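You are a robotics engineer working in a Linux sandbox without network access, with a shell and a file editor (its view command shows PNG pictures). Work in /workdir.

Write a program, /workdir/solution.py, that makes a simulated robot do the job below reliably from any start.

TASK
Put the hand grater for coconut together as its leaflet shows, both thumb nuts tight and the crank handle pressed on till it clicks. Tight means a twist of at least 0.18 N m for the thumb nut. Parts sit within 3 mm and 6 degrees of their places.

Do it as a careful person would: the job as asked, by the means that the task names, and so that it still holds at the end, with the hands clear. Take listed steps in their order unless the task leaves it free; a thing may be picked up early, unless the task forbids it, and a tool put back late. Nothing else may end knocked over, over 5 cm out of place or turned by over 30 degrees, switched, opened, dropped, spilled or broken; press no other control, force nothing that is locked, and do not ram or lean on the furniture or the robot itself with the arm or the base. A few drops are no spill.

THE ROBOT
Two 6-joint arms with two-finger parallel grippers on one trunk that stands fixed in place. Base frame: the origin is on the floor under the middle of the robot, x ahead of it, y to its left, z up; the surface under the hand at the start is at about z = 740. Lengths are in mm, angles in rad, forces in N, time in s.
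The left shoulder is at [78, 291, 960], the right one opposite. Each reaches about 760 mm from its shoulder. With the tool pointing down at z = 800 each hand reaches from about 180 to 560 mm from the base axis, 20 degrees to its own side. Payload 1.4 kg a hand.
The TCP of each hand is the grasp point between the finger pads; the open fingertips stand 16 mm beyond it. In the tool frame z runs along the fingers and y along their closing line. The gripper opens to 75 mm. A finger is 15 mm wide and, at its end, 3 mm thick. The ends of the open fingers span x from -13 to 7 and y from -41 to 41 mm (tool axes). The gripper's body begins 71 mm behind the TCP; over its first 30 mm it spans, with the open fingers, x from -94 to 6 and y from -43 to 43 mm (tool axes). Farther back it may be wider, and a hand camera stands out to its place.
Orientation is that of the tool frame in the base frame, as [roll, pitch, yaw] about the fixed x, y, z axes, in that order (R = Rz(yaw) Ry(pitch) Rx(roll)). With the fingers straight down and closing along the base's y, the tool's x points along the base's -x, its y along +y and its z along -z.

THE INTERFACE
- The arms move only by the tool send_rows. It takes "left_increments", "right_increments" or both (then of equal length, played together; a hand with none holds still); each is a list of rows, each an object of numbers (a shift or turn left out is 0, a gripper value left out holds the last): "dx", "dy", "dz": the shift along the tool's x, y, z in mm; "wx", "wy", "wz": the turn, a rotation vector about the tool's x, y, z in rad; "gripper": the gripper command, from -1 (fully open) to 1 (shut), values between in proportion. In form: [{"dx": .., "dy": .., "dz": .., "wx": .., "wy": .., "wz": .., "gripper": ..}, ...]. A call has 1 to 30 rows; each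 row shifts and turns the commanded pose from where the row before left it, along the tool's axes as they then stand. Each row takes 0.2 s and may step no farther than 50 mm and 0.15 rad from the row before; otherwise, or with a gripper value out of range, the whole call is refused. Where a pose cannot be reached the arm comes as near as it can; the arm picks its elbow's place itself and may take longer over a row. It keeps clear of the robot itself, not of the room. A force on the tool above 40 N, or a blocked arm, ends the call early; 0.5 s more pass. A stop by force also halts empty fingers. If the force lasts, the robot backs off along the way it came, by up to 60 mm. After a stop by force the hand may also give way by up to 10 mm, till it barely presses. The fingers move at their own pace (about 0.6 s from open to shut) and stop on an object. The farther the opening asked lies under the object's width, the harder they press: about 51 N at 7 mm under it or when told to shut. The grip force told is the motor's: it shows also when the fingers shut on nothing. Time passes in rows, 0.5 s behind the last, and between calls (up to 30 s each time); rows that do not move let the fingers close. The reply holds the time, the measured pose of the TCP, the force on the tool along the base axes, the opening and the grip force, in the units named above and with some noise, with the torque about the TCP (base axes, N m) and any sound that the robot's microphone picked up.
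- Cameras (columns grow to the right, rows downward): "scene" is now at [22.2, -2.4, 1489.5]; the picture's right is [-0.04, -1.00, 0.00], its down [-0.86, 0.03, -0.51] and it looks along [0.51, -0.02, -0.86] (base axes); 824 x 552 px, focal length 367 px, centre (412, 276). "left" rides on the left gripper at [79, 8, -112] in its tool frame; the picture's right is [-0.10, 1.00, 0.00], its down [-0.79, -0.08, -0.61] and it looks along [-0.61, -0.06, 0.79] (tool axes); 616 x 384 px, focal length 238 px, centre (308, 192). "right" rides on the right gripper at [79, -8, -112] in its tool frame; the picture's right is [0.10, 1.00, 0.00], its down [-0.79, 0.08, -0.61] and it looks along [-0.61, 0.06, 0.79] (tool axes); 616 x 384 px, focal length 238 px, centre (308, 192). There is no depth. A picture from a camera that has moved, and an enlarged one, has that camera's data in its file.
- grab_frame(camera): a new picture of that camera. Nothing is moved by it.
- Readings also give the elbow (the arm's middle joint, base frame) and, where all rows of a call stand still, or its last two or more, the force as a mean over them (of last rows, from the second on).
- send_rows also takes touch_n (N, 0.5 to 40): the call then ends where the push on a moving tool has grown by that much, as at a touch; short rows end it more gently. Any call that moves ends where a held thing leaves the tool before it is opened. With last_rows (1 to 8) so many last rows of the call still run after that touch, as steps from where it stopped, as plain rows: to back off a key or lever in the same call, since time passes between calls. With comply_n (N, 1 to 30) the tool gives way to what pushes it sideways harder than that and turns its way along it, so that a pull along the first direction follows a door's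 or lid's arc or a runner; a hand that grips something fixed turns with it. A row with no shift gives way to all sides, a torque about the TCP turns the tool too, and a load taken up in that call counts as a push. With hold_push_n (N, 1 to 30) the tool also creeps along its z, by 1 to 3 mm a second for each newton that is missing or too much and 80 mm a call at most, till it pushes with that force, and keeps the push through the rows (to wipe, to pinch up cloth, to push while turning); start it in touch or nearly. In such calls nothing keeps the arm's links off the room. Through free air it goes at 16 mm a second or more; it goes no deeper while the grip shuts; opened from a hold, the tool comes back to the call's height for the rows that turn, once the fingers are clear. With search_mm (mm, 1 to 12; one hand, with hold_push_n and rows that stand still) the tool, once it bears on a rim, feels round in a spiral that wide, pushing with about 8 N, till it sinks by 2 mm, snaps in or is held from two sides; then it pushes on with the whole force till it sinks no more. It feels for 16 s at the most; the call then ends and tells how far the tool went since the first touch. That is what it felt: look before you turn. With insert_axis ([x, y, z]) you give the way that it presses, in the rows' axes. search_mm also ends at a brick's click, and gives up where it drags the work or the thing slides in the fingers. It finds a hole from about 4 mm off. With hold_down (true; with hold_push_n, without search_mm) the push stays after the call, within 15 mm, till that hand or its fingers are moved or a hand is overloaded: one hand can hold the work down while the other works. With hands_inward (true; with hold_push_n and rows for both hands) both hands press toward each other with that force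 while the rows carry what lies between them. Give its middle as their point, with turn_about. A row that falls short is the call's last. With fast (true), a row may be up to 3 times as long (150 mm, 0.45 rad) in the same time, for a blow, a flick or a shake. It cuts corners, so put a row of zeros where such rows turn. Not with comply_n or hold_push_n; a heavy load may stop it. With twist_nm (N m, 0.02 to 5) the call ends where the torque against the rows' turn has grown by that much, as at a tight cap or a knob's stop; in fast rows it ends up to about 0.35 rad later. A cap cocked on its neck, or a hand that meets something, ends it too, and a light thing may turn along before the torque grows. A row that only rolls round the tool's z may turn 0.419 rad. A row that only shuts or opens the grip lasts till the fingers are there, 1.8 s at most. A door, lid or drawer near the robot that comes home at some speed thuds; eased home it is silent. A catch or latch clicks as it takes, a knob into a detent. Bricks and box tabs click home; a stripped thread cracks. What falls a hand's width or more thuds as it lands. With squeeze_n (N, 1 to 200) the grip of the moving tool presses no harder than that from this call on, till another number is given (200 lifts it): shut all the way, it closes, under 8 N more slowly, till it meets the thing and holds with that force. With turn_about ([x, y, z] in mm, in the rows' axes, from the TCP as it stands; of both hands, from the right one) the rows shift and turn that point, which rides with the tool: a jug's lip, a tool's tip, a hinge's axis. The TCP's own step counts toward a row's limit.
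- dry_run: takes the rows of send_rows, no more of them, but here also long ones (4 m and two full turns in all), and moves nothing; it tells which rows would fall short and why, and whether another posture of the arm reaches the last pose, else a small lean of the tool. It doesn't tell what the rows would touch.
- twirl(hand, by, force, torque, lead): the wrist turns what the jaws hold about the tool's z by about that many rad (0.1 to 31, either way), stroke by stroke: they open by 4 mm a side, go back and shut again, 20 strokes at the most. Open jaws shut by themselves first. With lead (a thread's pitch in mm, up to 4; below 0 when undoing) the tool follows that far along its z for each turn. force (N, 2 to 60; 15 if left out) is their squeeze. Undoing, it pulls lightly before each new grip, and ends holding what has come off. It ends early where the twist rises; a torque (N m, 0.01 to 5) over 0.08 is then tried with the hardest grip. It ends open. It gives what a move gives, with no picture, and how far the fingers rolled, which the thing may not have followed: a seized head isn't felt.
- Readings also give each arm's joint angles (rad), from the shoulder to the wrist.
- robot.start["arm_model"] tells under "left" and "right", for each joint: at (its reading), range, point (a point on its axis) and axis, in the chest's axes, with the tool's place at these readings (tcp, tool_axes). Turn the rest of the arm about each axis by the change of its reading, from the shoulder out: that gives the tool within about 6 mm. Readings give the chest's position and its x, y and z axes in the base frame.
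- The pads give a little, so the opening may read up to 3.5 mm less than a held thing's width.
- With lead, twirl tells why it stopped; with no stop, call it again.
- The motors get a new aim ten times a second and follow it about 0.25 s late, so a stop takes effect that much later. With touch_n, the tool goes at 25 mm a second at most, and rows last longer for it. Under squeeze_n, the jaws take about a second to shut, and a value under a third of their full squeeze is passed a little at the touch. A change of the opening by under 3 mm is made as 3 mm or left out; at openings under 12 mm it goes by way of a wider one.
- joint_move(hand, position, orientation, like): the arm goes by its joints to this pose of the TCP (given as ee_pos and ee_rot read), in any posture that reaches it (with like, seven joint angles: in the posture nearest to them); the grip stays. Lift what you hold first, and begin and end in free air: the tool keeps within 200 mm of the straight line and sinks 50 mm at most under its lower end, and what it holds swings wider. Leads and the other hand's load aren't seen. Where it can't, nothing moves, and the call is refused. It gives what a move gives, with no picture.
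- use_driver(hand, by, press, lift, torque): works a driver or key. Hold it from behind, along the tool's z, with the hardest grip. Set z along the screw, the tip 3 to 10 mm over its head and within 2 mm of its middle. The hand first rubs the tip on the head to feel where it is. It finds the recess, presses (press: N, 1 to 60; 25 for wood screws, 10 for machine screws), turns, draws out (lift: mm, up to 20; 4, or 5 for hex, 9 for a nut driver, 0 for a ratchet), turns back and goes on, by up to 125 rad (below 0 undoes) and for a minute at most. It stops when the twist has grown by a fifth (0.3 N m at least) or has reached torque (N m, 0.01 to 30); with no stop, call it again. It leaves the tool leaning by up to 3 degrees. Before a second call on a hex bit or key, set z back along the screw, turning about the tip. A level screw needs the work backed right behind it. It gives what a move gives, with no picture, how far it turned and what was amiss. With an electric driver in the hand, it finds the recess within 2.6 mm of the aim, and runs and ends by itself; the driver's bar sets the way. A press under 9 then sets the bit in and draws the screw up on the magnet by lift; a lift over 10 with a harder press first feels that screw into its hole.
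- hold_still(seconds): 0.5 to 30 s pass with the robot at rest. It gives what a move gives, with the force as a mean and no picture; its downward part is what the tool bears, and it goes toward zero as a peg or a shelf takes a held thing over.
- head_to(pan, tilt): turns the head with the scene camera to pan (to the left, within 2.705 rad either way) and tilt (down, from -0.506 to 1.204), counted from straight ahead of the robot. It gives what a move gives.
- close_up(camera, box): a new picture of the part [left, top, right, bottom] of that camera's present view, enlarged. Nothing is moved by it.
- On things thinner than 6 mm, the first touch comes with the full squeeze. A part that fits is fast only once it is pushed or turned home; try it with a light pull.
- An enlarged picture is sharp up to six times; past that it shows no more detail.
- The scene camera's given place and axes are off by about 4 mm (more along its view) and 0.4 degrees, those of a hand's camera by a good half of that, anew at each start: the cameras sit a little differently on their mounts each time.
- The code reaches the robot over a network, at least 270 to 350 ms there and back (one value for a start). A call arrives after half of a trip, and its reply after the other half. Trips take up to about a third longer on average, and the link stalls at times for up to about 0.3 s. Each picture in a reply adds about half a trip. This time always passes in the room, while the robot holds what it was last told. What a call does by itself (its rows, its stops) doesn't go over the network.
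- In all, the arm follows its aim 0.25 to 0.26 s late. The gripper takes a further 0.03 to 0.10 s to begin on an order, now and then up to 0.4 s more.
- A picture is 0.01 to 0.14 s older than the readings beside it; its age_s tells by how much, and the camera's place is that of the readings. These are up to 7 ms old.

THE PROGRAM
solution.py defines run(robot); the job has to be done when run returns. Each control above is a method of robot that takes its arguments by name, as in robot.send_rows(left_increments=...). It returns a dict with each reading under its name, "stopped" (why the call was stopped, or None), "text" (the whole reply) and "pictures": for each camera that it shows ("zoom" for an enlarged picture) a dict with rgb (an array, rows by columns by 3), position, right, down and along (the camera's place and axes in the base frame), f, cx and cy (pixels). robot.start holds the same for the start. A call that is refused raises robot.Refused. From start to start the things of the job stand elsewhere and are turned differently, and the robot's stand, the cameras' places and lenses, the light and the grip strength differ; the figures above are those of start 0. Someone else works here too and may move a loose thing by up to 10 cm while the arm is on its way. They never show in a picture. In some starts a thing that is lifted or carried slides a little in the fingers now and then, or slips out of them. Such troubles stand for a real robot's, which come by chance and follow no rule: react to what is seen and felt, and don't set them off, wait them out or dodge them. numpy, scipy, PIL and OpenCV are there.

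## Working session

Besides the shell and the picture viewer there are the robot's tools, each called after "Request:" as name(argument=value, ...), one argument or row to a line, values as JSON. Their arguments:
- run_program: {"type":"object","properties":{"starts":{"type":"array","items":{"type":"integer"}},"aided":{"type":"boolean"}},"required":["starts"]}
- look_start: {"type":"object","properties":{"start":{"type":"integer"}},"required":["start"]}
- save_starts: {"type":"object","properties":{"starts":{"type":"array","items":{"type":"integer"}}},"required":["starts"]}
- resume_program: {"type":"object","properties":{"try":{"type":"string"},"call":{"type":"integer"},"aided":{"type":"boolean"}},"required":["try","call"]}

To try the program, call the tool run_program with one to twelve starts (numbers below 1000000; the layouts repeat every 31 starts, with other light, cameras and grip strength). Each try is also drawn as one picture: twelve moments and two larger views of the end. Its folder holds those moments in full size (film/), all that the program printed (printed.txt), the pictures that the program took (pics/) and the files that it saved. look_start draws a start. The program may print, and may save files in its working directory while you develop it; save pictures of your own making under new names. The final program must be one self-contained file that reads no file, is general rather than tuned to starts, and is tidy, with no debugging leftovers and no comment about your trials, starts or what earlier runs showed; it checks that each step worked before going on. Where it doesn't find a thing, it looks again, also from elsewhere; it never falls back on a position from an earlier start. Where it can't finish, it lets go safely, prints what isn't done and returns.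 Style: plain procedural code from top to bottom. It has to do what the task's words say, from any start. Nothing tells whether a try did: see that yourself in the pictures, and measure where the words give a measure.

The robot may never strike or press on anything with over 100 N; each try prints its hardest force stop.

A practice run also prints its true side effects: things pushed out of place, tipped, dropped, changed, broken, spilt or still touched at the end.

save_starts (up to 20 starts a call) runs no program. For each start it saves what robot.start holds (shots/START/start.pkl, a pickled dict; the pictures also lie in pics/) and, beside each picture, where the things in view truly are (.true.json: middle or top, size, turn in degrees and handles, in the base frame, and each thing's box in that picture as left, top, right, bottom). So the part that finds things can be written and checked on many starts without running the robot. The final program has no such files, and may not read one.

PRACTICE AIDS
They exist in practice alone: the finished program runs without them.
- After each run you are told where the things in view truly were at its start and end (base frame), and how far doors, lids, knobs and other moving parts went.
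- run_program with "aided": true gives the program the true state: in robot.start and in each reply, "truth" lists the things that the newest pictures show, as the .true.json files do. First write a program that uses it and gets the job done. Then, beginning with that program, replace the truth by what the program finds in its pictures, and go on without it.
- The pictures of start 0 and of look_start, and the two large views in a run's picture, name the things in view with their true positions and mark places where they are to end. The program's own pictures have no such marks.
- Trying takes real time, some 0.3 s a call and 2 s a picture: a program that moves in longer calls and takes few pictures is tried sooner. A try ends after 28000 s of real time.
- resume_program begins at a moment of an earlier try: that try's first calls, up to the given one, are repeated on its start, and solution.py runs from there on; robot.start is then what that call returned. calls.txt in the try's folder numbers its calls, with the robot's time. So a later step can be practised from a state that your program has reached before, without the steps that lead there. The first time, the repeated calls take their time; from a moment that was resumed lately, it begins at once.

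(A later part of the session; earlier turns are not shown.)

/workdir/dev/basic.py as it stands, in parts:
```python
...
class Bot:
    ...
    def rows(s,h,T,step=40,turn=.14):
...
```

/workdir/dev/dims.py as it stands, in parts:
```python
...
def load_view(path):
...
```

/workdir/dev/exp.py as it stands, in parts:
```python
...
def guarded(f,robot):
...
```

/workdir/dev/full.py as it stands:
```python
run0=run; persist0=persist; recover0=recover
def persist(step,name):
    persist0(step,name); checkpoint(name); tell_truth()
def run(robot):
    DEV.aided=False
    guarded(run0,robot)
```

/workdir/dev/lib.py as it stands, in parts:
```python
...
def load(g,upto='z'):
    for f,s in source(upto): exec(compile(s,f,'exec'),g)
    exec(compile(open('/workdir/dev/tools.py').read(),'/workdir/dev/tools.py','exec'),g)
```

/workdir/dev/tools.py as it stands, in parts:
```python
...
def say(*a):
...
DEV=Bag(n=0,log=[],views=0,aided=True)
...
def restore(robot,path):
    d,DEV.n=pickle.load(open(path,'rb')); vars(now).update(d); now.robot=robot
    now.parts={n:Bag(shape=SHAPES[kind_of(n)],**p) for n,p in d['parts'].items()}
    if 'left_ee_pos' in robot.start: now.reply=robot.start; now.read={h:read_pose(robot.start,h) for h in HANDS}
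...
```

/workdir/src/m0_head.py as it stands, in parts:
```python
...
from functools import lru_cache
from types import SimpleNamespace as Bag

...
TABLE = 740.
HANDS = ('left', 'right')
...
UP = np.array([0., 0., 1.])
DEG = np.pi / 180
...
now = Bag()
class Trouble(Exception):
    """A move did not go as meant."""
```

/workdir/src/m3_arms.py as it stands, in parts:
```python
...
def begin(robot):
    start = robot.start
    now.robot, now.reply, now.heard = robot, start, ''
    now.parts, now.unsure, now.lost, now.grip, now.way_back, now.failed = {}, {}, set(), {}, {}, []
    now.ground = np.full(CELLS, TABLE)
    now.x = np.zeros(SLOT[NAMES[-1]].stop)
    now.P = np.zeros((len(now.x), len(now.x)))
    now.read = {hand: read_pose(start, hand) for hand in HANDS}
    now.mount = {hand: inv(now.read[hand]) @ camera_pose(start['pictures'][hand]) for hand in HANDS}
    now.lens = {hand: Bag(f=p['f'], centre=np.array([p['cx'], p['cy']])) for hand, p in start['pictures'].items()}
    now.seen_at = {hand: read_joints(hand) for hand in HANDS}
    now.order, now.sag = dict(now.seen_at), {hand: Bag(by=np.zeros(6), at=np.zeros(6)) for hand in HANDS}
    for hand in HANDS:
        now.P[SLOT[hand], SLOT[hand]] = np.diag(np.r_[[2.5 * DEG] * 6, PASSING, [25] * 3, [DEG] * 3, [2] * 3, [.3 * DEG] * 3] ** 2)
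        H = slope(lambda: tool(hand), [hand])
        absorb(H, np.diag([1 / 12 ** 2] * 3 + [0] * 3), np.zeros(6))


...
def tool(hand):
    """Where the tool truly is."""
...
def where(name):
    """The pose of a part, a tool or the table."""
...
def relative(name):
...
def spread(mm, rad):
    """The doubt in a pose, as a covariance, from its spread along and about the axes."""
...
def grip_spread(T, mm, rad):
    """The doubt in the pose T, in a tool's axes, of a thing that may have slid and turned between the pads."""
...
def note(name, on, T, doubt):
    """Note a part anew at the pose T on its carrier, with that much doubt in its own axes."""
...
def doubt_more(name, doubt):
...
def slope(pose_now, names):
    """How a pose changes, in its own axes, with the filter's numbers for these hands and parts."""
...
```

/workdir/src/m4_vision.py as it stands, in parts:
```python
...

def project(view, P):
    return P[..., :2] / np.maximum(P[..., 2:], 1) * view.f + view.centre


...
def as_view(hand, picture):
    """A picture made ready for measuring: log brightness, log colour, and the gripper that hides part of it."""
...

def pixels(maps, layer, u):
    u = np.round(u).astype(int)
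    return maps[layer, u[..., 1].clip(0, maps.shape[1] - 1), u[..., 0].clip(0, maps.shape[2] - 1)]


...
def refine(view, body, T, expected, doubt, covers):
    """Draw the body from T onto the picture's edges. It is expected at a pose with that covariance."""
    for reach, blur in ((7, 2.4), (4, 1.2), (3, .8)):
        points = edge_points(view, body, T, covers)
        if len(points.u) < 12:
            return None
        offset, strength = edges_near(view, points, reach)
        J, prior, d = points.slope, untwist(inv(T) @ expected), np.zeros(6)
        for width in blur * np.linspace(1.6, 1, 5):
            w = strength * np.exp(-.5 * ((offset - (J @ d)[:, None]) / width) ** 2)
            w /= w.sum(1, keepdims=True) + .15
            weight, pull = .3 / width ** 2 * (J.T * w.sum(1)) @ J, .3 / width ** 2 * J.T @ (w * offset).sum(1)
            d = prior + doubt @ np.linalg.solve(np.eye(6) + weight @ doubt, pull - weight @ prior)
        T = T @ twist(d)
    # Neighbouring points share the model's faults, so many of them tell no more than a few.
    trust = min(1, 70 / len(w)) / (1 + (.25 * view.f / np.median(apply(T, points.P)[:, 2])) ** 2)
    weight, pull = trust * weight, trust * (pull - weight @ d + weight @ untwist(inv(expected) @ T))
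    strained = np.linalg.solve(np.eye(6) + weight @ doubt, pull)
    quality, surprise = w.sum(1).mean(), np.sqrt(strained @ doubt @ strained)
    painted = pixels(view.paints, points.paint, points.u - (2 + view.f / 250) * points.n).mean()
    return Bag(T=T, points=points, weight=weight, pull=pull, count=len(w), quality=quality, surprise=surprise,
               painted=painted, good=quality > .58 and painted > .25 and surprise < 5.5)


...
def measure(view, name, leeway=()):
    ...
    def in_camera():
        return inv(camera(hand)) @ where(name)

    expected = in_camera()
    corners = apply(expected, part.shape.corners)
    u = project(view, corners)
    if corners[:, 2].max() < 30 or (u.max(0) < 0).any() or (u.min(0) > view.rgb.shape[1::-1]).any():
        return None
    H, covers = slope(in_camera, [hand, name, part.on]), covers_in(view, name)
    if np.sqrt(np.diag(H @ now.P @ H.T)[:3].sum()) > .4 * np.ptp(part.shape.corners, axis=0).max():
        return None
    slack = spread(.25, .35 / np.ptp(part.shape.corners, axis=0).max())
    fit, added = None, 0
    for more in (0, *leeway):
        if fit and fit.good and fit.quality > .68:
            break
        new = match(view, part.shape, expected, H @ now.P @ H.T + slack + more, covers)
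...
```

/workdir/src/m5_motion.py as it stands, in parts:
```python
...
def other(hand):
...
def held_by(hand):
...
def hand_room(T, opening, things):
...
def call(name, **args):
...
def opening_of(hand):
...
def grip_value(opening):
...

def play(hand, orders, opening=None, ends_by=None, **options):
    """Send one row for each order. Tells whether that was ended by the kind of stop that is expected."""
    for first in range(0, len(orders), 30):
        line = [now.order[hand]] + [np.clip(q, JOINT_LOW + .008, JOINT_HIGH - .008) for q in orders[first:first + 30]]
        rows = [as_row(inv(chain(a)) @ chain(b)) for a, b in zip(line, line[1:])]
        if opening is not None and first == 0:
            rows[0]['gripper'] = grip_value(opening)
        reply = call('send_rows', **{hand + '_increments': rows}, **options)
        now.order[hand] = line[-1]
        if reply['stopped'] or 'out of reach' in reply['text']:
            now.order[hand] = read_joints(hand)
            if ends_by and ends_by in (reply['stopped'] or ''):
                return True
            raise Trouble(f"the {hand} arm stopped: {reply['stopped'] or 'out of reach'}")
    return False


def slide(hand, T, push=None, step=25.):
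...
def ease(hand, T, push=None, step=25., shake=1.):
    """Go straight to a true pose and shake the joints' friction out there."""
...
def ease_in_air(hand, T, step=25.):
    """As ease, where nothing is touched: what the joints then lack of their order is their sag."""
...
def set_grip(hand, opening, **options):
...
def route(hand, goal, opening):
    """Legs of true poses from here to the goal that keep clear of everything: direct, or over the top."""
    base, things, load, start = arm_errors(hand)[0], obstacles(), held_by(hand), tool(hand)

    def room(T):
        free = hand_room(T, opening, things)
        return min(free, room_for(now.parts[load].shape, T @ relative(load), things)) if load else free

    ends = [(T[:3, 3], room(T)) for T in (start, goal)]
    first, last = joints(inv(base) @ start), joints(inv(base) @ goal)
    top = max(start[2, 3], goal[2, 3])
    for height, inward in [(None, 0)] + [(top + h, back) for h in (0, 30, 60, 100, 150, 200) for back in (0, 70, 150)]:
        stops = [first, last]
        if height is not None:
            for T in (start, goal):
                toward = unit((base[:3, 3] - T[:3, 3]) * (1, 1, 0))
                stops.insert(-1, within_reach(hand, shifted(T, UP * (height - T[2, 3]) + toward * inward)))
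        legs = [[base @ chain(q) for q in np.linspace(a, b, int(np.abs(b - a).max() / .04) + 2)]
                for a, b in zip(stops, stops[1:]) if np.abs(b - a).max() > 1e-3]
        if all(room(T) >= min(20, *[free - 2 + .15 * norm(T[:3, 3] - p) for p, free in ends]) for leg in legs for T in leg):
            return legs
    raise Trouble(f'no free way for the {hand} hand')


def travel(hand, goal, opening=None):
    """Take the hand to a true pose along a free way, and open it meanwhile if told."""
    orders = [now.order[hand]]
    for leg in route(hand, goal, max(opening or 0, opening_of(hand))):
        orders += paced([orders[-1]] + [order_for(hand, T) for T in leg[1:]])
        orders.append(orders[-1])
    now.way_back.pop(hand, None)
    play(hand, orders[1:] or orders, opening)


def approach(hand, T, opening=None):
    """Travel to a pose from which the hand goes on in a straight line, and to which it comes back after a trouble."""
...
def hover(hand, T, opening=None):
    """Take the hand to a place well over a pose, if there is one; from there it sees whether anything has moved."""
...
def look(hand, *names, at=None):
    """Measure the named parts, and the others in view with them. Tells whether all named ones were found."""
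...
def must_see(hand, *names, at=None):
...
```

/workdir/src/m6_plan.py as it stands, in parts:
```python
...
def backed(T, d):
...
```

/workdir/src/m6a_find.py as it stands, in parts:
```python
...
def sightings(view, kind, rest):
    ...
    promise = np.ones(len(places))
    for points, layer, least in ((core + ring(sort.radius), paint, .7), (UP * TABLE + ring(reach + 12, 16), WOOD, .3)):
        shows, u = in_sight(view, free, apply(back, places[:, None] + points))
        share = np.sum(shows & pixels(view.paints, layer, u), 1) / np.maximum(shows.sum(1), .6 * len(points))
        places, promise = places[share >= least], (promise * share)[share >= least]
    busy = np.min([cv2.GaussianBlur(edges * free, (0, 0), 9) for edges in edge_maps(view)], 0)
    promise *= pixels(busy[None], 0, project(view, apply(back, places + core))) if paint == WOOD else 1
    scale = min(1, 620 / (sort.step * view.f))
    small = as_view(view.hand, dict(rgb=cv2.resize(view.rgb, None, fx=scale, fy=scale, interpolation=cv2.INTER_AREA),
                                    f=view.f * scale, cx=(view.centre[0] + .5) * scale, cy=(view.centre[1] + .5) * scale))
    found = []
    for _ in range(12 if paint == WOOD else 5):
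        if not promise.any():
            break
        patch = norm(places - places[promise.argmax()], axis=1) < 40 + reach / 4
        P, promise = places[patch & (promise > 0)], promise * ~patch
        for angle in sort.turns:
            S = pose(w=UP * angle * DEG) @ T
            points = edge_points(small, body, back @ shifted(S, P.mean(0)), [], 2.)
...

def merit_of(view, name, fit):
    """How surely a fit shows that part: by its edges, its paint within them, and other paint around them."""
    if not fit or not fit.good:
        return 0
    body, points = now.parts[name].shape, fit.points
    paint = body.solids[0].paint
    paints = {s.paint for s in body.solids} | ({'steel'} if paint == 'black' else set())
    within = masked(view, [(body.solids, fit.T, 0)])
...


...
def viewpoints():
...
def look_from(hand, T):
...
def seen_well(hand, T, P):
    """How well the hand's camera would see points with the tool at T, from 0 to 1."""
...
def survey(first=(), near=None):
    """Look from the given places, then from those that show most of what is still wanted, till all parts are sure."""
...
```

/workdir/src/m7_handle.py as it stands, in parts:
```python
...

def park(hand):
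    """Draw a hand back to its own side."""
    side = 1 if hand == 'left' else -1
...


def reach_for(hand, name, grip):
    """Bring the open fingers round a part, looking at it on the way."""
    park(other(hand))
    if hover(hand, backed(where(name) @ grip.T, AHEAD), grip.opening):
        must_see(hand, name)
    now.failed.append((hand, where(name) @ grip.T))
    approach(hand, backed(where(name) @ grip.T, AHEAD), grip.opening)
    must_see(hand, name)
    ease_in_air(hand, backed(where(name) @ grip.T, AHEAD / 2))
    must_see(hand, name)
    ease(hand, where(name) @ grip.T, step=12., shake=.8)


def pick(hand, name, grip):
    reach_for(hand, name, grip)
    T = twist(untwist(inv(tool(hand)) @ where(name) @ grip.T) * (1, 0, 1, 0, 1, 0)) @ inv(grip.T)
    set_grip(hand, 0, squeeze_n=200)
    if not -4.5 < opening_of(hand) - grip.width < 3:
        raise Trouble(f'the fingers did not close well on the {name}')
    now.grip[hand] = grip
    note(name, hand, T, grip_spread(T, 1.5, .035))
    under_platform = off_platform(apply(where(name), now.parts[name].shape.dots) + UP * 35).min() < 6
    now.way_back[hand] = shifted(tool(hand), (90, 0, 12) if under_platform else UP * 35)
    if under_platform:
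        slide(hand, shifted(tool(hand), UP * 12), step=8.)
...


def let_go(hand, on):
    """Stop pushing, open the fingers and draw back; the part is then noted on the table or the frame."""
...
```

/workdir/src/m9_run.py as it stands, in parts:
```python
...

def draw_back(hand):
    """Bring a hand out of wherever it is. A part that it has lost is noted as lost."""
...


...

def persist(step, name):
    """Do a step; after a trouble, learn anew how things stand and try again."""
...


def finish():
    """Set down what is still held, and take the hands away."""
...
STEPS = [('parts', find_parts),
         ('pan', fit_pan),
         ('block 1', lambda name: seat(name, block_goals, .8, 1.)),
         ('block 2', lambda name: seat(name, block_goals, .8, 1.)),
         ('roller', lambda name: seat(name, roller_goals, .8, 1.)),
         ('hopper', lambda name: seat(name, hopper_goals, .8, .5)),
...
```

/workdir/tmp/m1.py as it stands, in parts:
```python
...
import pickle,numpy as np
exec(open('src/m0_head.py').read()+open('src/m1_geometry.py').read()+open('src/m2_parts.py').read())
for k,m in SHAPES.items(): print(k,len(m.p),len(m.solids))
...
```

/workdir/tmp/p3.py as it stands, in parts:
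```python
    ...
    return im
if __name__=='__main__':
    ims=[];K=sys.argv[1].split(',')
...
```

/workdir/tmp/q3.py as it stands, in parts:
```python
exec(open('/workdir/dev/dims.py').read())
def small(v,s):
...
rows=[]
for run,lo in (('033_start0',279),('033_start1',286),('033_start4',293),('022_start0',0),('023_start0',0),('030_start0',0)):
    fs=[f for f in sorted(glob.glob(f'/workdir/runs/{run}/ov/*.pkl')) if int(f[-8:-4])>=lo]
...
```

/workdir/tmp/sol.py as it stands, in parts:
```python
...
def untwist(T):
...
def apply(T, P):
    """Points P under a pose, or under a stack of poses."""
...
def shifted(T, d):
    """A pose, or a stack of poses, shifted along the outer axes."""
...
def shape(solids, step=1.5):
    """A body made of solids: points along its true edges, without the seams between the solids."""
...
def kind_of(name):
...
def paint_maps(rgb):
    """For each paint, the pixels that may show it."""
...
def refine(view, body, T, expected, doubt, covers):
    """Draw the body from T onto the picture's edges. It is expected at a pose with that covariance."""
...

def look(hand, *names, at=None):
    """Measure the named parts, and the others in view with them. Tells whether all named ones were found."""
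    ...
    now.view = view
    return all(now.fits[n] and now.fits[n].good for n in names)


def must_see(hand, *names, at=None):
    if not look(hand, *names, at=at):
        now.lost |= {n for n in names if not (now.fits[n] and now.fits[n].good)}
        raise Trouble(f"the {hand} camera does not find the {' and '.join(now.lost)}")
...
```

```bash
cd /workdir; python - <<'E'
import re
def sub(f,a,b,n=1):
    s=open(f).read(); assert s.count(a)>=1,(f,a); open(f,'w').write(s.replace(a,b) if n==0 else s.replace(a,b,n))
V='src/m4_vision.py'
sub(V,'''def pixels(maps, layer, u):''','''def shrunk(view, scale):
    if scale >= 1:
        return view
    rgb = cv2.resize(view.rgb, None, fx=scale, fy=scale, interpolation=cv2.INTER_AREA)
    return as_view(view.hand, dict(rgb=rgb, f=view.f * scale, cx=(view.centre[0] + .5) * scale, cy=(view.centre[1] + .5) * scale))


def pixels(maps, layer, u):''')
sub(V,'''    return Bag(T=T, points=points, weight''','''    return Bag(T=T, view=view, points=points, weight''')
sub(V,'''    H, covers = slope(in_camera''','''    if kind_of(name) == 'nut':
        view = shrunk(view, KNURL_BLUR * norm(expected[:3, 3]) / view.f)
    H, covers = slope(in_camera''')
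sub(V,'''def project(view, P):''','''KNURL_BLUR = 1.7  # pixels a mm at which a nut's knurled head looks round


def project(view, P):''')
F='src/m6a_find.py'
sub(F,'''    small = as_view(view.hand, dict(rgb=cv2.resize(view.rgb, None, fx=scale, fy=scale, interpolation=cv2.INTER_AREA),
                                    f=view.f * scale, cx=(view.centre[0] + .5) * scale, cy=(view.centre[1] + .5) * scale))
    found = []''','''    small, found = shrunk(view, scale), []''')
sub(F,'''def merit_of(view, name, fit):''','''def merit_of(name, fit):''')
sub(F,'''    body, points = now.parts[name].shape, fit.points''','''    body, view, points = now.parts[name].shape, fit.view, fit.points''')
sub(F,'merit_of(view, name, fit)','merit_of(name, fit)',0)
M='src/m5_motion.py'
sub(M,'''def play(hand, orders, opening=None, ends_by=None, **options):
    """Send one row for each order. Tells whether that was ended by the kind of stop that is expected."""''','''def play(hand, orders, opening=None, ends_by=None, grip_row=0, **options):
    """Send one row for each order. Tells whether that was ended by the kind of stop that is expected."""''')
sub(M,'''        if opening is not None and first == 0:
            rows[0]['gripper'] = grip_value(opening)''','''        if opening is not None and 0 <= grip_row - first < 30:
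            rows[grip_row - first]['gripper'] = grip_value(opening)''')
sub(M,'''    play(hand, orders[1:] or orders, opening)''','''    play(hand, orders[1:] or orders, opening, grip_row=(len(orders) - 1) // 2 * (opening == 0))''')
sub(M,'''    for height, inward in [(None, 0)] + [(top + h, back) for h in (0, 30, 60, 100, 150, 200) for back in (0, 70, 150)]:
        stops''','''    ways = [(None, 0)] + [(top + h, back) for h in (0, 30, 60, 100, 150, 200) for back in (0, 70, 150)]
    for widening, (height, inward) in product((.15, .04), ways):
        stops''')
sub(M,'''free - 2 + .15 * norm(''','''free - 2 + widening * norm(''')
sub('src/m0_head.py','from types','from itertools import product\nfrom types')
H='src/m7_handle.py'
s=open(H).read(); a=s.index('def reach_for'); b=s.index('def pick(')
s=s[:a]+'''def reach_for(hand, name, grip):
    """Bring the open fingers round a part; before they come near it, look and correct till they are in line."""
    def ahead(back):
        return backed(where(name) @ grip.T, back)

    body = [(now.parts[name].shape, where(name))]
    mouth = next((back for back in range(20, 60, 4) if hand_room(ahead(back), grip.opening, body) > 7), 60)
    park(other(hand))
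    if hover(hand, ahead(max(AHEAD, mouth + 10)), grip.opening):
        must_see(hand, name)
    now.failed.append((hand, ahead(0)))
    approach(hand, ahead(max(AHEAD, mouth + 10)), grip.opening)
    must_see(hand, name)
    for _ in range(4):
        ease_in_air(hand, ahead(mouth))
        must_see(hand, name)
        off = untwist(inv(tool(hand)) @ ahead(mouth))
        say('reach', mouth, off[:3], off[3:] / DEG)
        if abs(off[1]) < (grip.opening - grip.width) / 6 and norm(off[:3]) < 6:
            break
    ease(hand, ahead(0), step=12., shake=.6)


'''+s[b:]
open(H,'w').write(s)
sub(H,'''    if not -4.5 < opening_of(hand) - grip.width < 3:''','''    if not max(grip.width - 4.5, EMPTY) < opening_of(hand) < grip.width + 3:''')
sub(H,'''    now.grip[hand] = grip
''','''    now.grip[hand], now.picked_at[hand] = grip, tool(hand)
''')
sub(H,'''def park(hand):''','''EMPTY = 1.  # shut fingers read less than this opening


def park(hand):''')
sub('src/m3_arms.py','''    now.parts, now.unsure, now.lost, now.grip, now.way_back, now.failed = {}, {}, set(), {}, {}, []
''','''    now.parts, now.unsure, now.lost = {}, {}, set()
    now.grip, now.picked_at, now.way_back, now.failed = {}, {}, {}, []
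''')
R='src/m9_run.py'
s=open(R).read(); a=s.index('def draw_back'); b=s.index('def persist(')
s=s[:a]+'''def put_back(hand):
    """Lower what a hand holds, in whatever pose, to where it was picked up."""
    name = held_by(hand)
    approach(hand, shifted(now.picked_at[hand], UP * 35))
    ease(hand, shifted(now.picked_at[hand], UP * 2), step=6., shake=.5)
    now.grip[hand] = Bag(width=opening_of(hand))
    let_go(hand, 'table')
    now.lost.add(name)


def draw_back(hand):
    """Bring a hand out of wherever it is, and see whether and how it still holds its part."""
    name = held_by(hand)
    if name:
        call('hold_still', seconds=.8)
        doubt_more(name, grip_spread(relative(name), 3, .08))
        now.lost.discard(name)
        if opening_of(hand) < EMPTY:
            note(name, 'table', where(name), spread(1, .01))
            now.lost.add(name)
    if hand in now.way_back:
        if not held_by(hand):
            slide(hand, tool(hand))
            set_grip(hand, opening_of(hand) + 14)
        slide(hand, now.way_back.pop(hand), step=12.)
    if held_by(hand) and not look(hand, name):
        put_back(hand)


def find_again(name):
    """Look for a lost part from high up: first where it was, then all around."""
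    near = where(name)[:3, 3]
    in_air = now.parts[name].on == 'table' and apply(where(name), now.parts[name].shape.corners)[:, 2].min() > TABLE + 6
    places = sorted(viewpoints(), key=lambda place: -seen_well(*place, near) + norm(place[1][:3, 3] - near) / 1000)
    for hand, T in places[:0 if in_air else 2 if now.parts[name].on == 'table' else 5]:
        look_from(hand, T)
        if look(hand, name):
            return
    if name == 'frame':
        raise Trouble('the frame cannot be found')
    del now.parts[name]
    survey(near=near)


def recover():
    for hand in HANDS:
        draw_back(hand)
    while now.lost:
        find_again(now.lost.pop())
    survey()


'''+s[b:]
open(R,'w').write(s)
sub('dev/tools.py',"vars(now).update(d); now.robot=robot","now.picked_at={}; vars(now).update(d); now.robot=robot")
E
cat >> dev/exp.py <<'E'
def resume_all(robot,run,ck,first,last=None):
    restore(robot,f'/workdir/runs/{run}/ck{ck}.pkl'); DEV.aided=False
    names=[n for n,_ in STEPS]
    try:
        for n,step in STEPS[names.index(first):(names.index(last)+1 if last else None)]: persist(step,n); say('DONE',n)
    except Trouble as why: print(why)
    finish()
E
cat > dev/mk.sh <<'E'
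#!/bin/bash
# mk.sh RUN.START CK FIRST [LAST] : solution.py = resume stub
r=${1%%.*}; s=${1#*.}
cat > /workdir/solution.py <<X
exec(open('/workdir/dev/exp.py').read())
exec(open('/workdir/dev/full.py').read())
def run(robot): guarded(lambda r: resume_all(r,'$(printf %03d $r)_start$s',$2,'$3',$( [ -n "$4" ] && echo "'$4'" || echo None)),robot)
X
E
chmod +x dev/mk.sh; dev/mk.sh 33.4 292 "nut 1"; cat solution.py; sed -n '290,294p' runs/033_start4/calls.txt | cut -c1-150
```

```text
exec(open('/workdir/dev/exp.py').read())
exec(open('/workdir/dev/full.py').read())
def run(robot): guarded(lambda r: resume_all(r,'033_start4',292,'nut 1',None),robot)
290 503.9 s send_rows
291 505.3 s send_rows
292 505.7 s close_up
293 510.6 s send_rows
294 511.0 s close_up
```

Request:
resume_program(
  try="033_start4",
  call=292,
  aided=true,
)

```text
start 4: the program ran to its end; ended at 715 s after 89 calls; force stops 0; side effects: none; picture: runs/034_start4/film.png
truly, at the start (base frame, mm): grater frame middle [551.0, -235.0, 812.0], turned -90.0 degrees; catch pan middle [345.0, -13.0, 758.0], turned 84.0 degrees; bearing block middle [302.0, -106.0, 762.0], turned 96.0 degrees; bearing block middle [350.0, -297.0, 762.0], turned -176.0 degrees; pinned roller middle [415.0, -227.0, 763.0], turned -176.0 degrees; feed hopper middle [538.0, -32.0, 765.0], turned -172.0 degrees; wooden pusher middle [463.0, -446.0, 781.0], turned -94.0 degrees; crank handle middle [366.0, -415.0, 753.0], turned -1.0 degrees; thumb nut middle [325.0, -168.0, 754.0], turned 88.0 degrees; thumb nut middle [334.0, -519.0, 754.0], turned 137.0 degrees; coconut milk brick middle [343.0, -620.0, 758.0], turned 2.0 degrees; pandan paste box middle [438.0, -615.0, 757.0], turned -87.0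 degrees; shipping label middle [553.0, -610.0, 815.0], turned -90.0 degrees; flour box middle [363.0, -710.0, 760.0], turned 0.0 degrees
truly, at the end (base frame, mm): grater frame middle [551.0, -235.0, 812.0], turned -90.0 degrees; catch pan middle [550.0, -236.0, 776.0], turned 88.0 degrees; bearing block middle [551.0, -295.0, 844.0], turned 90.0 degrees; bearing block middle [550.0, -176.0, 844.0], turned 90.0 degrees; pinned roller middle [550.0, -251.0, 840.0], turned -180.0 degrees; feed hopper middle [550.0, -235.0, 893.0], turned 90.0 degrees; wooden pusher middle [463.0, -446.0, 781.0], turned -94.0 degrees; crank handle middle [366.0, -415.0, 753.0], turned -1.0 degrees; thumb nut middle [376.0, -163.0, 754.0], turned 68.0 degrees; thumb nut middle [334.0, -519.0, 754.0], turned 137.0 degrees; coconut milk brick middle [343.0, -620.0, 758.0], turned 2.0 degrees; pandan paste box middle [438.0, -615.0, 757.0], turned -87.0 degrees; flour box middle [363.0, -710.0, 760.0], turned 0.0 degrees; shipping label middle [553.0, -610.0, 815.0], turned -90.0 degrees
nut 1: the right camera does not find the frame
nut 1: the right camera does not find the frame
nut 1: the right camera does not find the frame
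nut 1: the right camera does not find the frame
nut 1: the right camera does not find the frame
nut 1: the right camera does not find the frame
the nut 1 could not be fitted
```

```bash
cd /workdir; dev/d.sh 34 292 26 "look|TROU|PLAN|reach|line|mouth" | cut -c1-170; python dev/ov1.py 34 $(ls runs/034_start4/ov/*.pkl | sed -n '4p;5p;6p;7p' | sed 's/.*\/0*//; s/.pkl//' | paste -sd,) 1.1
```

```text
[292|506] PLAN nut 1 right 0.74 [-1. -1.73 21. 1.57 -2.72 -0.] [60. 55. 137. 0. 0. -0.52]
[294|510] look right ('nut 1',) ok=True f=721 1.6s corr 0.8mm 0.24deg nut1 65/81/85/0.6
[296|512] look right ('nut 1',) ok=True f=721 1.1s corr 1.1mm 0.17deg nut1 67/81/90/1.0
[298|516] look right ('nut 1',) ok=True f=720 1.1s corr 0.1mm 0.06deg nut1 69/79/97/0.7
[298|516] reach 20 [1.02 1.95 3.96] [-0.51 1.11 -0.11]
[303|523] look right ('nut 1',) ok=True f=721 1.5s corr 0.1mm 0.01deg nut1 47/76/96/0.9
[306|531] look right ('nut 1', 'frame') ok=True f=399 1.5s corr 1.0mm 0.14deg fra 23/77/100/0.4 hop 478/74/100/1.0 rol 61/78/90/0.7 nut1 46/75/100/0.7
[306|531] mouth 10.0
[308|534] look right ('nut 1', 'frame') ok=False f=382 1.5s corr 0.2mm 0.05deg hop 471/74/100/0.4 pan 15/67/87/0.8 rol 62/78/94/0.6 nut1 47/74/100/0.5
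[308|534] TROUBLE nut 1 the right camera does not find the frame
[311|538] look right ('nut 1',) ok=True f=720 1.7s corr 0.1mm 0.06deg fra 33/71/100/0.2 hop 71/86/96/0.6 nut1 49/77/100/0.3
[314|548] look right ('frame',) ok=True f=567 1.5s corr 1.4mm 0.29deg fra 295/77/100/1.0 hop 797/70/100/1.3 pan 224/75/94/1.1 rol 57/83/100/1.1
[314|548] PLAN nut 1 right 0.32 [-1.38 -3.04 22.85 1.56 -2.7 0.02] [60. 55. 137. 0. 0. -0.52]
[318|561] look right ('nut 1', 'frame') ok=True f=399 1.9s corr 1.8mm 0.36deg fra 22/76/100/0.3 hop 480/75/100/0.8 rol 61/79/95/0.5 nut1 49/76/100/0.3
[318|561] mouth 10.0
[320|565] look right ('nut 1', 'frame') ok=False f=388 1.5s corr 0.5mm 0.08deg hop 472/74/100/0.4 pan 12/44/50/1.1! rol 63/79/84/0.4 nut1 49/76/100/0.2
[320|565] TROUBLE nut 1 the right camera does not find the frame
[323|569] look right ('nut 1',) ok=True f=721 1.4s corr 0.3mm 0.03deg fra 34/71/100/0.3 hop 71/86/97/0.4 nut1 50/76/100/0.1
[326|579] look right ('frame',) ok=True f=570 1.5s corr 1.6mm 0.19deg fra 293/75/100/0.8 hop 796/71/100/1.2 pan 227/74/95/1.2 rol 58/83/100/1.0
[326|579] PLAN nut 1 right 0.32 [-1.33 -3.19 23. 1.56 -2.7 0.02] [60. 55. 137. 0. 0. -0.52]
[330|592] look right ('nut 1', 'frame') ok=True f=400 1.5s corr 1.7mm 0.29deg fra 22/72/100/0.2 hop 479/75/100/0.7 rol 61/81/85/0.6 nut1 49/76/100/0.2
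[330|592] mouth 10.0
[332|596] look right ('nut 1', 'frame') ok=False f=384 1.5s corr 1.2mm 0.13deg hop 469/74/99/1.0 pan 12/53/75/0.7! rol 62/80/84/1.3 nut1 49/77/100/0.2
[332|596] TROUBLE nut 1 the right camera does not find the frame
[335|600] look right ('nut 1',) ok=True f=721 1.4s corr 0.7mm 0.10deg fra 35/72/100/0.6 hop 73/86/95/0.3 nut1 50/76/100/0.1
[338|610] look right ('frame',) ok=True f=569 1.6s corr 1.9mm 0.31deg fra 300/76/99/0.8 hop 799/71/100/0.8 pan 227/75/93/1.1 rol 58/84/100/0.6
```

View /workdir/tmp/a.png

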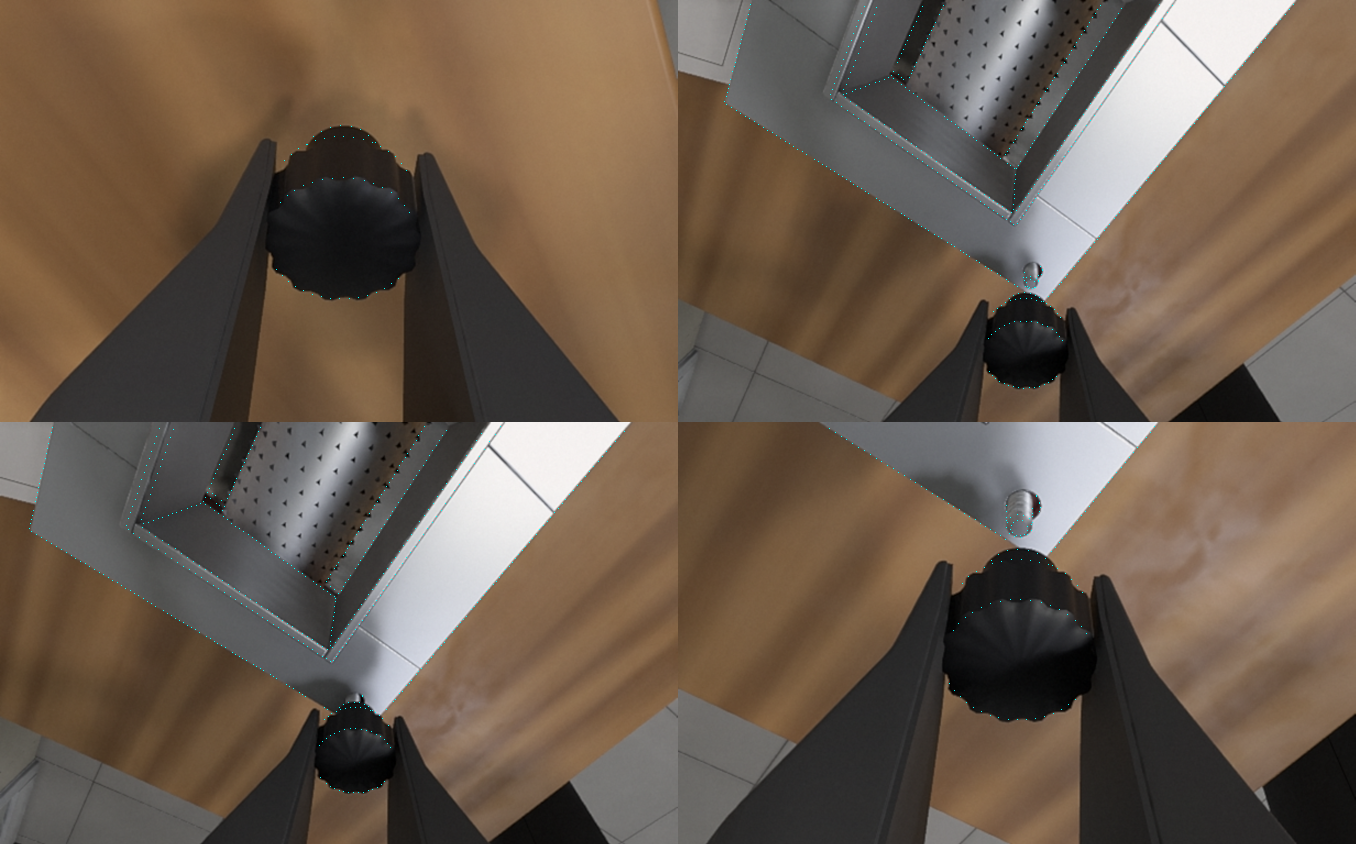

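```bash
cd /workdir; cat > dev/ed.py <<'E'
def sub(f,a,b,n=1):
    f=f if '/' in f else [x for x in __import__('glob').glob('/workdir/src/*.py') if x.split('/')[-1].startswith(f+'_')][0]
    s=open(f).read(); assert s.count(a)>=1,(f,a); assert n==0 or s.count(a)==1,('many',f,a); open(f,'w').write(s.replace(a,b))
def between(f,a,b,new):
    f=f if '/' in f else [x for x in __import__('glob').glob('/workdir/src/*.py') if x.split('/')[-1].startswith(f+'_')][0]
    s=open(f).read(); i=s.index(a); j=s.index(b,i) if b else len(s); open(f,'w').write(s[:i]+new+s[j:])
E
python - <<'E'
import sys; sys.path.insert(0,'dev'); from ed import *
sub('m5','''    return all(now.fits[n] and now.fits[n].good for n in names)
''','''    return all(map(was_seen, names))
''')
sub('m5','''        now.lost |= {n for n in names if not (now.fits[n] and now.fits[n].good)}''','''        now.lost |= {n for n in names if not was_seen(n)}''')
sub('m5','''def look(hand,''','''def was_seen(name):
    """Whether the last look found a part. The hopper, once it is on, hides the frame and stands for it."""
    if name == 'frame' and was_seen('hopper') and now.parts['hopper'].on == 'frame':
        return True
    return bool(now.fits.get(name) and now.fits[name].good)


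def look(hand,''')
E
```

```text
(no output)
```

Request:
resume_program(
  try="033_start4",
  call=292,
  aided=true,
)

```text
start 4: the program ran to its end; ended at 1903 s after 739 calls; force stops 0; side effects: none; picture: runs/035_start4/film.png
truly, at the start (base frame, mm): grater frame middle [551.0, -235.0, 812.0], turned -90.0 degrees; catch pan middle [345.0, -13.0, 758.0], turned 84.0 degrees; bearing block middle [302.0, -106.0, 762.0], turned 96.0 degrees; bearing block middle [350.0, -297.0, 762.0], turned -176.0 degrees; pinned roller middle [415.0, -227.0, 763.0], turned -176.0 degrees; feed hopper middle [538.0, -32.0, 765.0], turned -172.0 degrees; wooden pusher middle [463.0, -446.0, 781.0], turned -94.0 degrees; crank handle middle [366.0, -415.0, 753.0], turned -1.0 degrees; thumb nut middle [325.0, -168.0, 754.0], turned 88.0 degrees; thumb nut middle [334.0, -519.0, 754.0], turned 137.0 degrees; coconut milk brick middle [343.0, -620.0, 758.0], turned 2.0 degrees; pandan paste box middle [438.0, -615.0, 757.0], turned -87.0 degrees; shipping label middle [553.0, -610.0, 815.0], turned -90.0 degrees; flour box middle [363.0, -710.0, 760.0], turned 0.0 degrees
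truly, at the end (base frame, mm): grater frame middle [551.0, -235.0, 812.0], turned -90.0 degrees; catch pan middle [550.0, -236.0, 776.0], turned 88.0 degrees; bearing block middle [551.0, -295.0, 844.0], turned 90.0 degrees; bearing block middle [550.0, -176.0, 844.0], turned 90.0 degrees; pinned roller middle [551.0, -251.0, 840.0], turned -180.0 degrees; feed hopper middle [550.0, -235.0, 893.0], turned 90.0 degrees; wooden pusher middle [463.0, -446.0, 781.0], turned -94.0 degrees; crank handle middle [366.0, -415.0, 753.0], turned -1.0 degrees; thumb nut middle [496.0, -175.0, 885.0], turned 118.0 degrees; thumb nut middle [370.0, -256.0, 754.0], turned 24.0 degrees; coconut milk brick middle [343.0, -620.0, 758.0], turned 2.0 degrees; pandan paste box middle [438.0, -615.0, 757.0], turned -87.0 degrees; flour box middle [363.0, -710.0, 760.0], turned 0.0 degrees; shipping label middle [553.0, -610.0, 815.0], turned -90.0 degrees
truly, parts that move: brown carton left bottom flap turns from 90 (shut) to 0 (open) degrees: 0 at the start, 0 to 0 on the way, 0 at the end; brown carton left wall turns from 90 (shut) to 0 (open) degrees: 2 at the start, 2 to 2 on the way, 2 at the end; brown carton front bottom flap turns from 90 (shut) to 0 (open) degrees: 0 at the start, 0 to 0 on the way, 0 at the end
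nut 2: the nut 2 does not go in
nut 2: the nut 2 does not go in
nut 2: the nut 2 does not go in
nut 2: the nut 2 does not go in
nut 2: the nut 2 does not go in
nut 2: the nut 2 does not go in
the nut 2 could not be fitted
```

```bash
cd /workdir; dev/d.sh 35 306 48 "TROU|PLAN|line|mouth|advance|STROKE|stroke|DONE|TRUTH" | cut -c1-250
```

```text
[306|531] mouth 10.0
[308|535] line up [0.47 -0.13 10.69] [0.06 -0.04 -0.18]
[310|538] advance 0 1 [1.32 0.22 -2.18] [0.27 -0.62 0.29]
[313|543] STROKES right 325 200 [-5.23 0. 27.56 0. 2.62 0.]
[362|739] stroke 2123 62 False True 130.57669302257023 [0.14, -0.07, -0.05]
[366|750] stroke 2185 11 True True 130.36272120269382 [-0.07, -0.26, -0.03]
[368|753] TRUTH frame [551.0, -235.0, 812.0] -90.0 | pan [1. -1. 36.] y178 t0 | block [-59. -1. 104.] y180 t0 | roller [16. -1. 100.] y-90 t90 | hopper [0. -1. 153.] y180 t0 | nut [-60. -55. 145.] y207 t0
[368|753] DONE nut 1
[368|753] PLAN nut 2 right 1.41 [-1.22 -1.22 20. -1.01 2.44 0.27] [-60. -55. 137. -0. -0. -2.62]
[382|779] mouth 10.0
[384|783] line up [0.16 -1.22 11.36] [0.26 -0.31 -0.03]
[386|786] line up [0.17 -0.81 9.16] [-0.06 -0.2 0.1]
[388|790] advance 0 1 [-0.17 -1.53 5.77] [-0.45 -0.05 0.06]
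[390|793] advance 0 2 [-0.19 -2.07 5.6] [-0.78 -0.05 0.1]
[392|797] advance 0 3 [-0.32 -2.58 5.3] [-0.71 0.03 -0.04]
[395|802] line up [0.87 0.91 10.5] [0.32 -0.15 0.11]
[397|805] line up [0.53 -0.42 8.87] [-0.07 -0.21 -0.08]
[399|809] advance 0 1 [0.33 -1.34 5.14] [-0.74 0.1 0.09]
[401|812] advance 0 2 [0.31 -1.71 5.09] [-0.69 -0.06 0.19]
[403|816] advance 0 3 [0.16 -2.06 4.89] [-0.9 0.15 -0.04]
[406|821] line up [-0.14 0.16 11.17] [0.03 0.12 -0.06]
[408|824] advance 0 1 [-0.35 -1.09 4.94] [-0.55 0.32 0.05]
[410|828] advance 0 2 [-0.45 -1.57 4.88] [-0.97 -0.05 0.01]
[412|831] advance 0 3 [-0.41 -1.78 4.86] [-1.02 0.23 0.14]
[415|836] line up [-0.53 0.67 8.3] [-0.09 0.12 0.16]
[417|840] line up [0.32 0.5 8.52] [0.17 -0.09 0.08]
[419|844] advance 0 1 [0.02 -0.31 4.83] [-0.38 0.11 -0.02]
[421|847] advance 0 2 [0.04 -0.78 4.82] [-0.37 0.07 0.05]
[423|851] advance 0 3 [-0.16 -1.1 4.62] [-0.25 0.03 0.13]
[426|856] line up [-0.06 0.17 8.61] [0.07 -0.04 0.05]
[428|859] advance 0 1 [-0.24 -1.18 4.83] [-0.38 0.16 0.04]
[430|863] advance 0 2 [-0.21 -1.38 4.87] [-0.56 0.05 -0.]
[432|866] advance 0 3 [-0.38 -1.74 4.67] [-0.89 0.25 -0.15]
[435|871] line up [-1.41 1.12 9.73] [0.11 0.09 -0.11]
[437|874] line up [-0.11 0.64 8.41] [0.17 -0.03 0.06]
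[439|878] advance 0 1 [-0.16 -0.91 4.73] [-0.31 0.1 -0.07]
[441|882] advance 0 2 [-0.16 -1.12 4.84] [-0.6 0.16 -0.06]
[443|885] advance 0 3 [-0.19 -1.4 4.77] [-0.98 0.38 0.01]
[446|890] line up [4.55 4.62 14.93] [-0.56 0.1 2.36]
[448|893] line up [-4.42 -3.8 6.83] [0.42 0.13 -2.19]
[450|897] line up [0.08 -0.09 9.86] [0.07 -0.22 -0.09]
[452|900] advance 0 1 [-0.12 -1.31 4.78] [-0.68 0.12 0.08]
[454|904] advance 0 2 [-0.16 -1.45 4.69] [-0.62 -0.1 0.04]
[456|907] advance 0 3 [-0.26 -1.61 4.8] [-0.79 0.14 0.05]
[459|912] line up [-1.41 0.53 7.02] [0.13 0.13 -0.21]
[461|916] line up [3.96 3.22 14.03] [-0.35 0.28 1.84]
[463|919] line up [-4.84 -1.76 6.48] [0.58 -0.04 -1.61]
[465|923] line up [4.59 2.8 13.67] [-0.51 0.27 2.16]
```

```bash
cd /workdir; python - <<'E'
import pickle,numpy as np
log=pickle.load(open('/workdir/runs/035_start4/log.pkl','rb'))
for e in log:
    if (305<=e['n']<=316 or 383<=e['n']<=412) and e['name']=='send_rows':
        r=e['reply']; tt=[(t['centre'],t.get('yaw'),t['tilt']) for t in r.get('truth') or [] if 'nut' in t['name'] and t['centre'][2]>800 and (e['n']<320 or t['centre'][0]>550)]
        print(e['n'],tt,r['right_ft_force'],r.get('heard'))
E
python dev/ov1.py 35 386,392,397,403 1.1
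```

```text
305 [([497.0, -175.0, 921.0], 149.0, 1)] [-0.6, 0.5, -0.4] None
307 [([496.0, -176.0, 904.0], 149.0, 2)] [-1.3, -0.3, 0.0] None
309 [([496.0, -175.0, 891.0], 149.0, 0)] [2.0, 0.8, 0.6] None
311 [([496.0, -175.0, 891.0], 149.0, 0)] [0.1, 0.5, -0.2] None
312 [([496.0, -175.0, 891.0], 149.0, 0)] [-0.7, -0.5, 0.4] None
313 [([496.0, -175.0, 891.0], 149.0, 0)] [-1.0, -0.3, -0.9] None
314 [([496.0, -175.0, 891.0], 149.0, 0)] [-1.3, -0.6, -0.5] None
316 [([496.0, -175.0, 891.0], 149.0, 0)] [-0.6, 0.2, 0.0] None
383 [([604.0, -294.0, 903.0], 79.0, 1)] [-0.8, 0.7, -0.8] None
385 [([603.0, -294.0, 901.0], 79.0, 1)] [-1.1, 0.0, -0.3] None
387 [([603.0, -294.0, 898.0], 79.0, 0)] [1.2, 0.0, 2.5] None
389 [([603.0, -294.0, 898.0], 79.0, 0)] [0.0, -0.5, 3.7] None
391 [([604.0, -294.0, 898.0], 78.0, 0)] [-0.3, 0.0, 4.6] None
393 [([602.0, -294.0, 901.0], 78.0, 0)] [-5.1, -0.8, -1.6] None
394 [([600.0, -293.0, 903.0], 79.0, 1)] [0.4, -0.2, 0.7] None
396 [([601.0, -293.0, 901.0], 79.0, 1)] [-2.3, -0.4, -0.5] None
398 [([602.0, -293.0, 898.0], 79.0, 0)] [-1.4, -0.2, 2.6] None
400 [([602.0, -294.0, 898.0], 79.0, 0)] [0.6, 0.3, 2.4] None
402 [([602.0, -294.0, 898.0], 79.0, 0)] [-2.0, -0.1, 3.4] None
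404 [([602.0, -294.0, 901.0], 79.0, 0)] [4.4, 0.1, 0.1] None
405 [([600.0, -294.0, 904.0], 79.0, 1)] [-2.3, 0.0, -1.0] None
407 [([601.0, -294.0, 898.0], 79.0, 1)] [0.5, -0.2, 2.8] None
409 [([602.0, -294.0, 898.0], 79.0, 0)] [-2.4, -1.0, 2.9] None
411 [([602.0, -294.0, 898.0], 79.0, 0)] [-4.3, -0.2, 2.9] None
```

View /workdir/tmp/a.png

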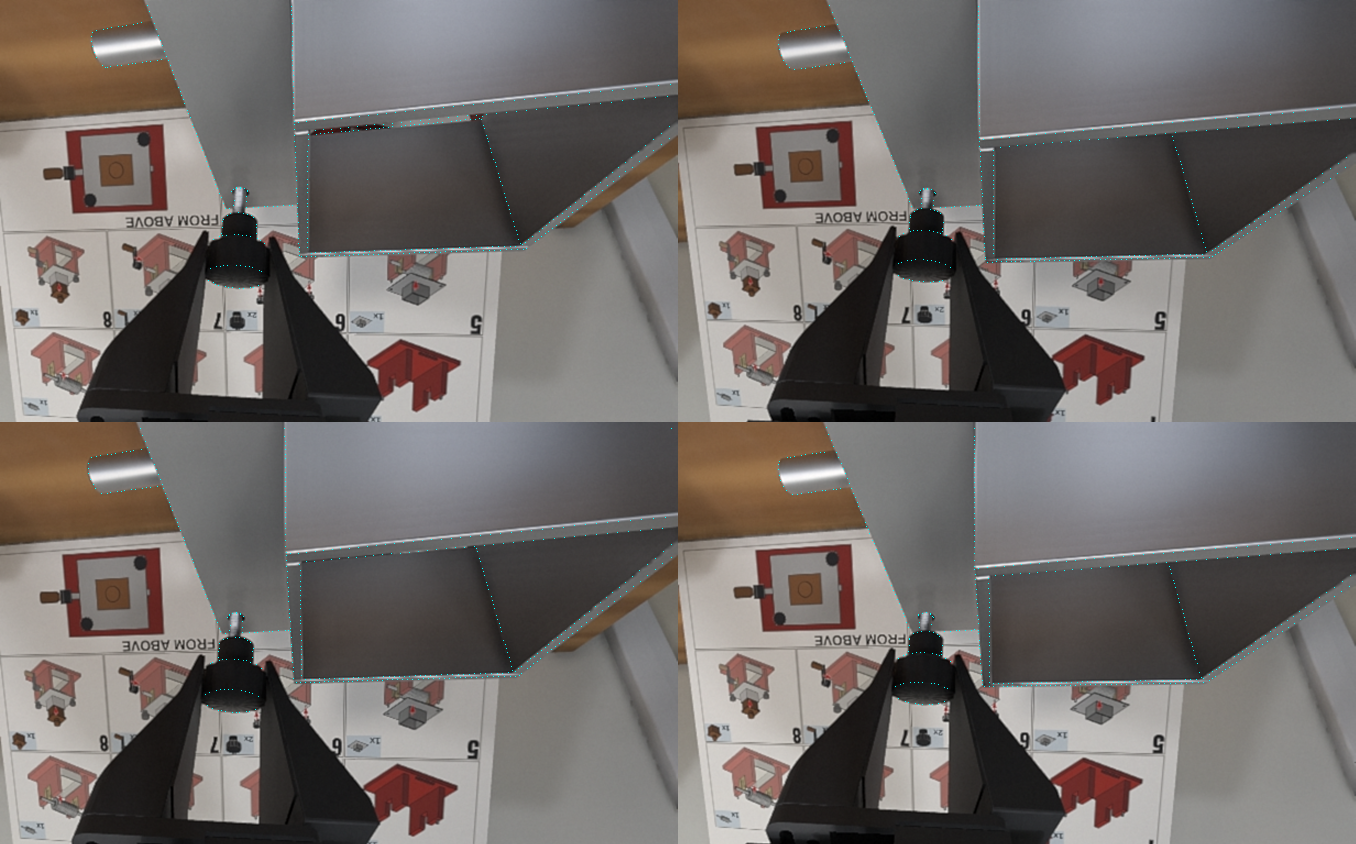

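```bash
cd /workdir; cat > tmp/q4.py <<'E'
exec(open('/workdir/dev/dims.py').read())
GAM=0
def edges_near(view, points, reach):
    steps = np.arange(-reach - 2, reach + 3)[None, :, None] * points.n[:, None] + points.u[:, None]
    along = points.n[:, None, ::-1] * (1, -1)
    line = sum(cv2.remap(view.image, np.float32(steps + k * along), None, cv2.INTER_LINEAR, borderMode=cv2.BORDER_REPLICATE) for k in range(-2, 3)) / 5
    g = norm(line[:, 2:] - line[:, :-2], axis=2); L=g*np.exp(GAM*(line[:,2:,0]+line[:,:-2,0])/2)
    a, b, c = L[:, :-2], L[:, 1:-1], L[:, 2:]
    peak = np.where((b > a) & (b >= c), g[:,1:-1], 0)
    offset = np.arange(-reach, reach + 1) + np.clip(.5 * (a - c) / np.minimum(a - 2 * b + c, -1e-6), -.5, .5)
    best = np.argsort(-peak, 1)[:, :4]
    peak = np.take_along_axis(peak, best, 1)
    return np.take_along_axis(offset, best, 1), peak ** 2 / (peak ** 2 + .06 ** 2)
def small(v,s):
    if s>=1: return v
    rgb=cv2.resize(v.rgb,None,fx=s,fy=s,interpolation=cv2.INTER_AREA); g=np.log(cv2.GaussianBlur(rgb.astype(np.float32),(0,0),.7)+18)
    return Bag(**{**vars(v),'rgb':rgb,'f':v.f*s,'centre':(v.centre+.5)*s-.5,'edges':None,'paints':paint_maps(rgb),'image':np.dstack([g.mean(2),1.6*(g[...,0]-g[...,1]),1.2*(g[...,2]-g[...,1])])})
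if __name__=='__main__':
  files=[f for r in('033_start0','033_start1','033_start4') for f in sorted(glob.glob(f'/workdir/runs/{r}/ov/*.pkl'))[10::3]]+sorted(glob.glob('/workdir/runs/035_start4/ov/*.pkl'))[:60:2]
  res={}
  for f in files:
    v=load_view(f)
    for name,(on,W) in v.parts.items():
        if not v.good.get(name): continue
        T=inv(v.C)@W; z=norm(T[:3,3]); w=small(v,1.7*z/v.f) if 'nut' in name else v; cov=covers(w,name); out=[]
        for GAM in (0,1,1.6,2.2):
            fit=refine(w,SHAPES[kind_of(name)],T,T,spread(4,.02),cov)
            if fit: out.append((fit.quality,(norm(fit.T[:3,3])-z)/z*100))
        if len(out)==4 and fit.count>40: res.setdefault(kind_of(name)+(' held' if on in HANDS else ''),[]).append(out)
  for k,r in sorted(res.items()):
    r=np.array(r); print(f'{k:12s} n={len(r):3d} quality',r[:,:,0].mean(0).round(3)*100,'depth %',np.median(r[:,:,1],0),'sd',r[:,:,1].std(0))
E
time python tmp/q4.py
```

```text
block        n= 50 quality [77.3 77.7 77.5 76.9] depth % [ 0.01 -0.13 -0.14 -0.17] sd [0.41 0.35 0.4  0.46]
block held   n= 21 quality [76.1 76.2 75.2 74.5] depth % [ 0.13 -0.26 -0.37 -0.46] sd [0.18 0.24 0.33 0.39]
crank        n=  8 quality [76.4 78.3 77.7 74.4] depth % [ 0.13 -0.18 -0.35 -0.47] sd [0.8  0.79 0.76 0.8 ]
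frame        n= 74 quality [76.1 76.9 76.8 76.5] depth % [-0.   -0.03 -0.05 -0.06] sd [0.63 0.79 0.83 0.99]
hopper       n= 66 quality [75.8 76.6 77.1 77.1] depth % [0.04 0.04 0.05 0.07] sd [0.32 0.29 0.29 0.32]
hopper held  n=  9 quality [73.3 74.6 74.8 74.8] depth % [0.   0.1  0.14 0.18] sd [0.08 0.05 0.06 0.08]
nut          n= 28 quality [78.4 78.7 78.4 78. ] depth % [ 0.76  0.1  -0.28 -0.61] sd [0.74 0.67 0.66 0.67]
nut held     n= 23 quality [78.4 78.1 76.8 75.7] depth % [ 0.12 -1.15 -1.64 -2.43] sd [0.56 0.71 0.66 0.82]
pan          n= 52 quality [70.6 71.9 72.2 71.7] depth % [ 0.   -0.02  0.05  0.15] sd [0.61 0.58 0.56 0.63]
pan held     n=  8 quality [71.7 72.1 71.7 71.5] depth % [-0.04  0.2   0.34  0.46] sd [0.36 0.16 0.17 0.2 ]
pusher       n= 17 quality [75.9 73.1 71.6 72.3] depth % [-0.12 -0.16 -0.24 -0.08] sd [0.58 0.56 0.59 0.61]
roller       n= 24 quality [77.3 77.6 77.5 77. ] depth % [-0.42 -0.18 -0.12  0.02] sd [0.34 0.33 0.33 0.37]
roller held  n=  7 quality [77.4 79.1 79.7 79.8] depth % [ 0.02 -0.08 -0.08 -0.09] sd [0.11 0.14 0.14 0.16]
real	0m21.352s
user	0m21.368s
sys	0m0.172s
```

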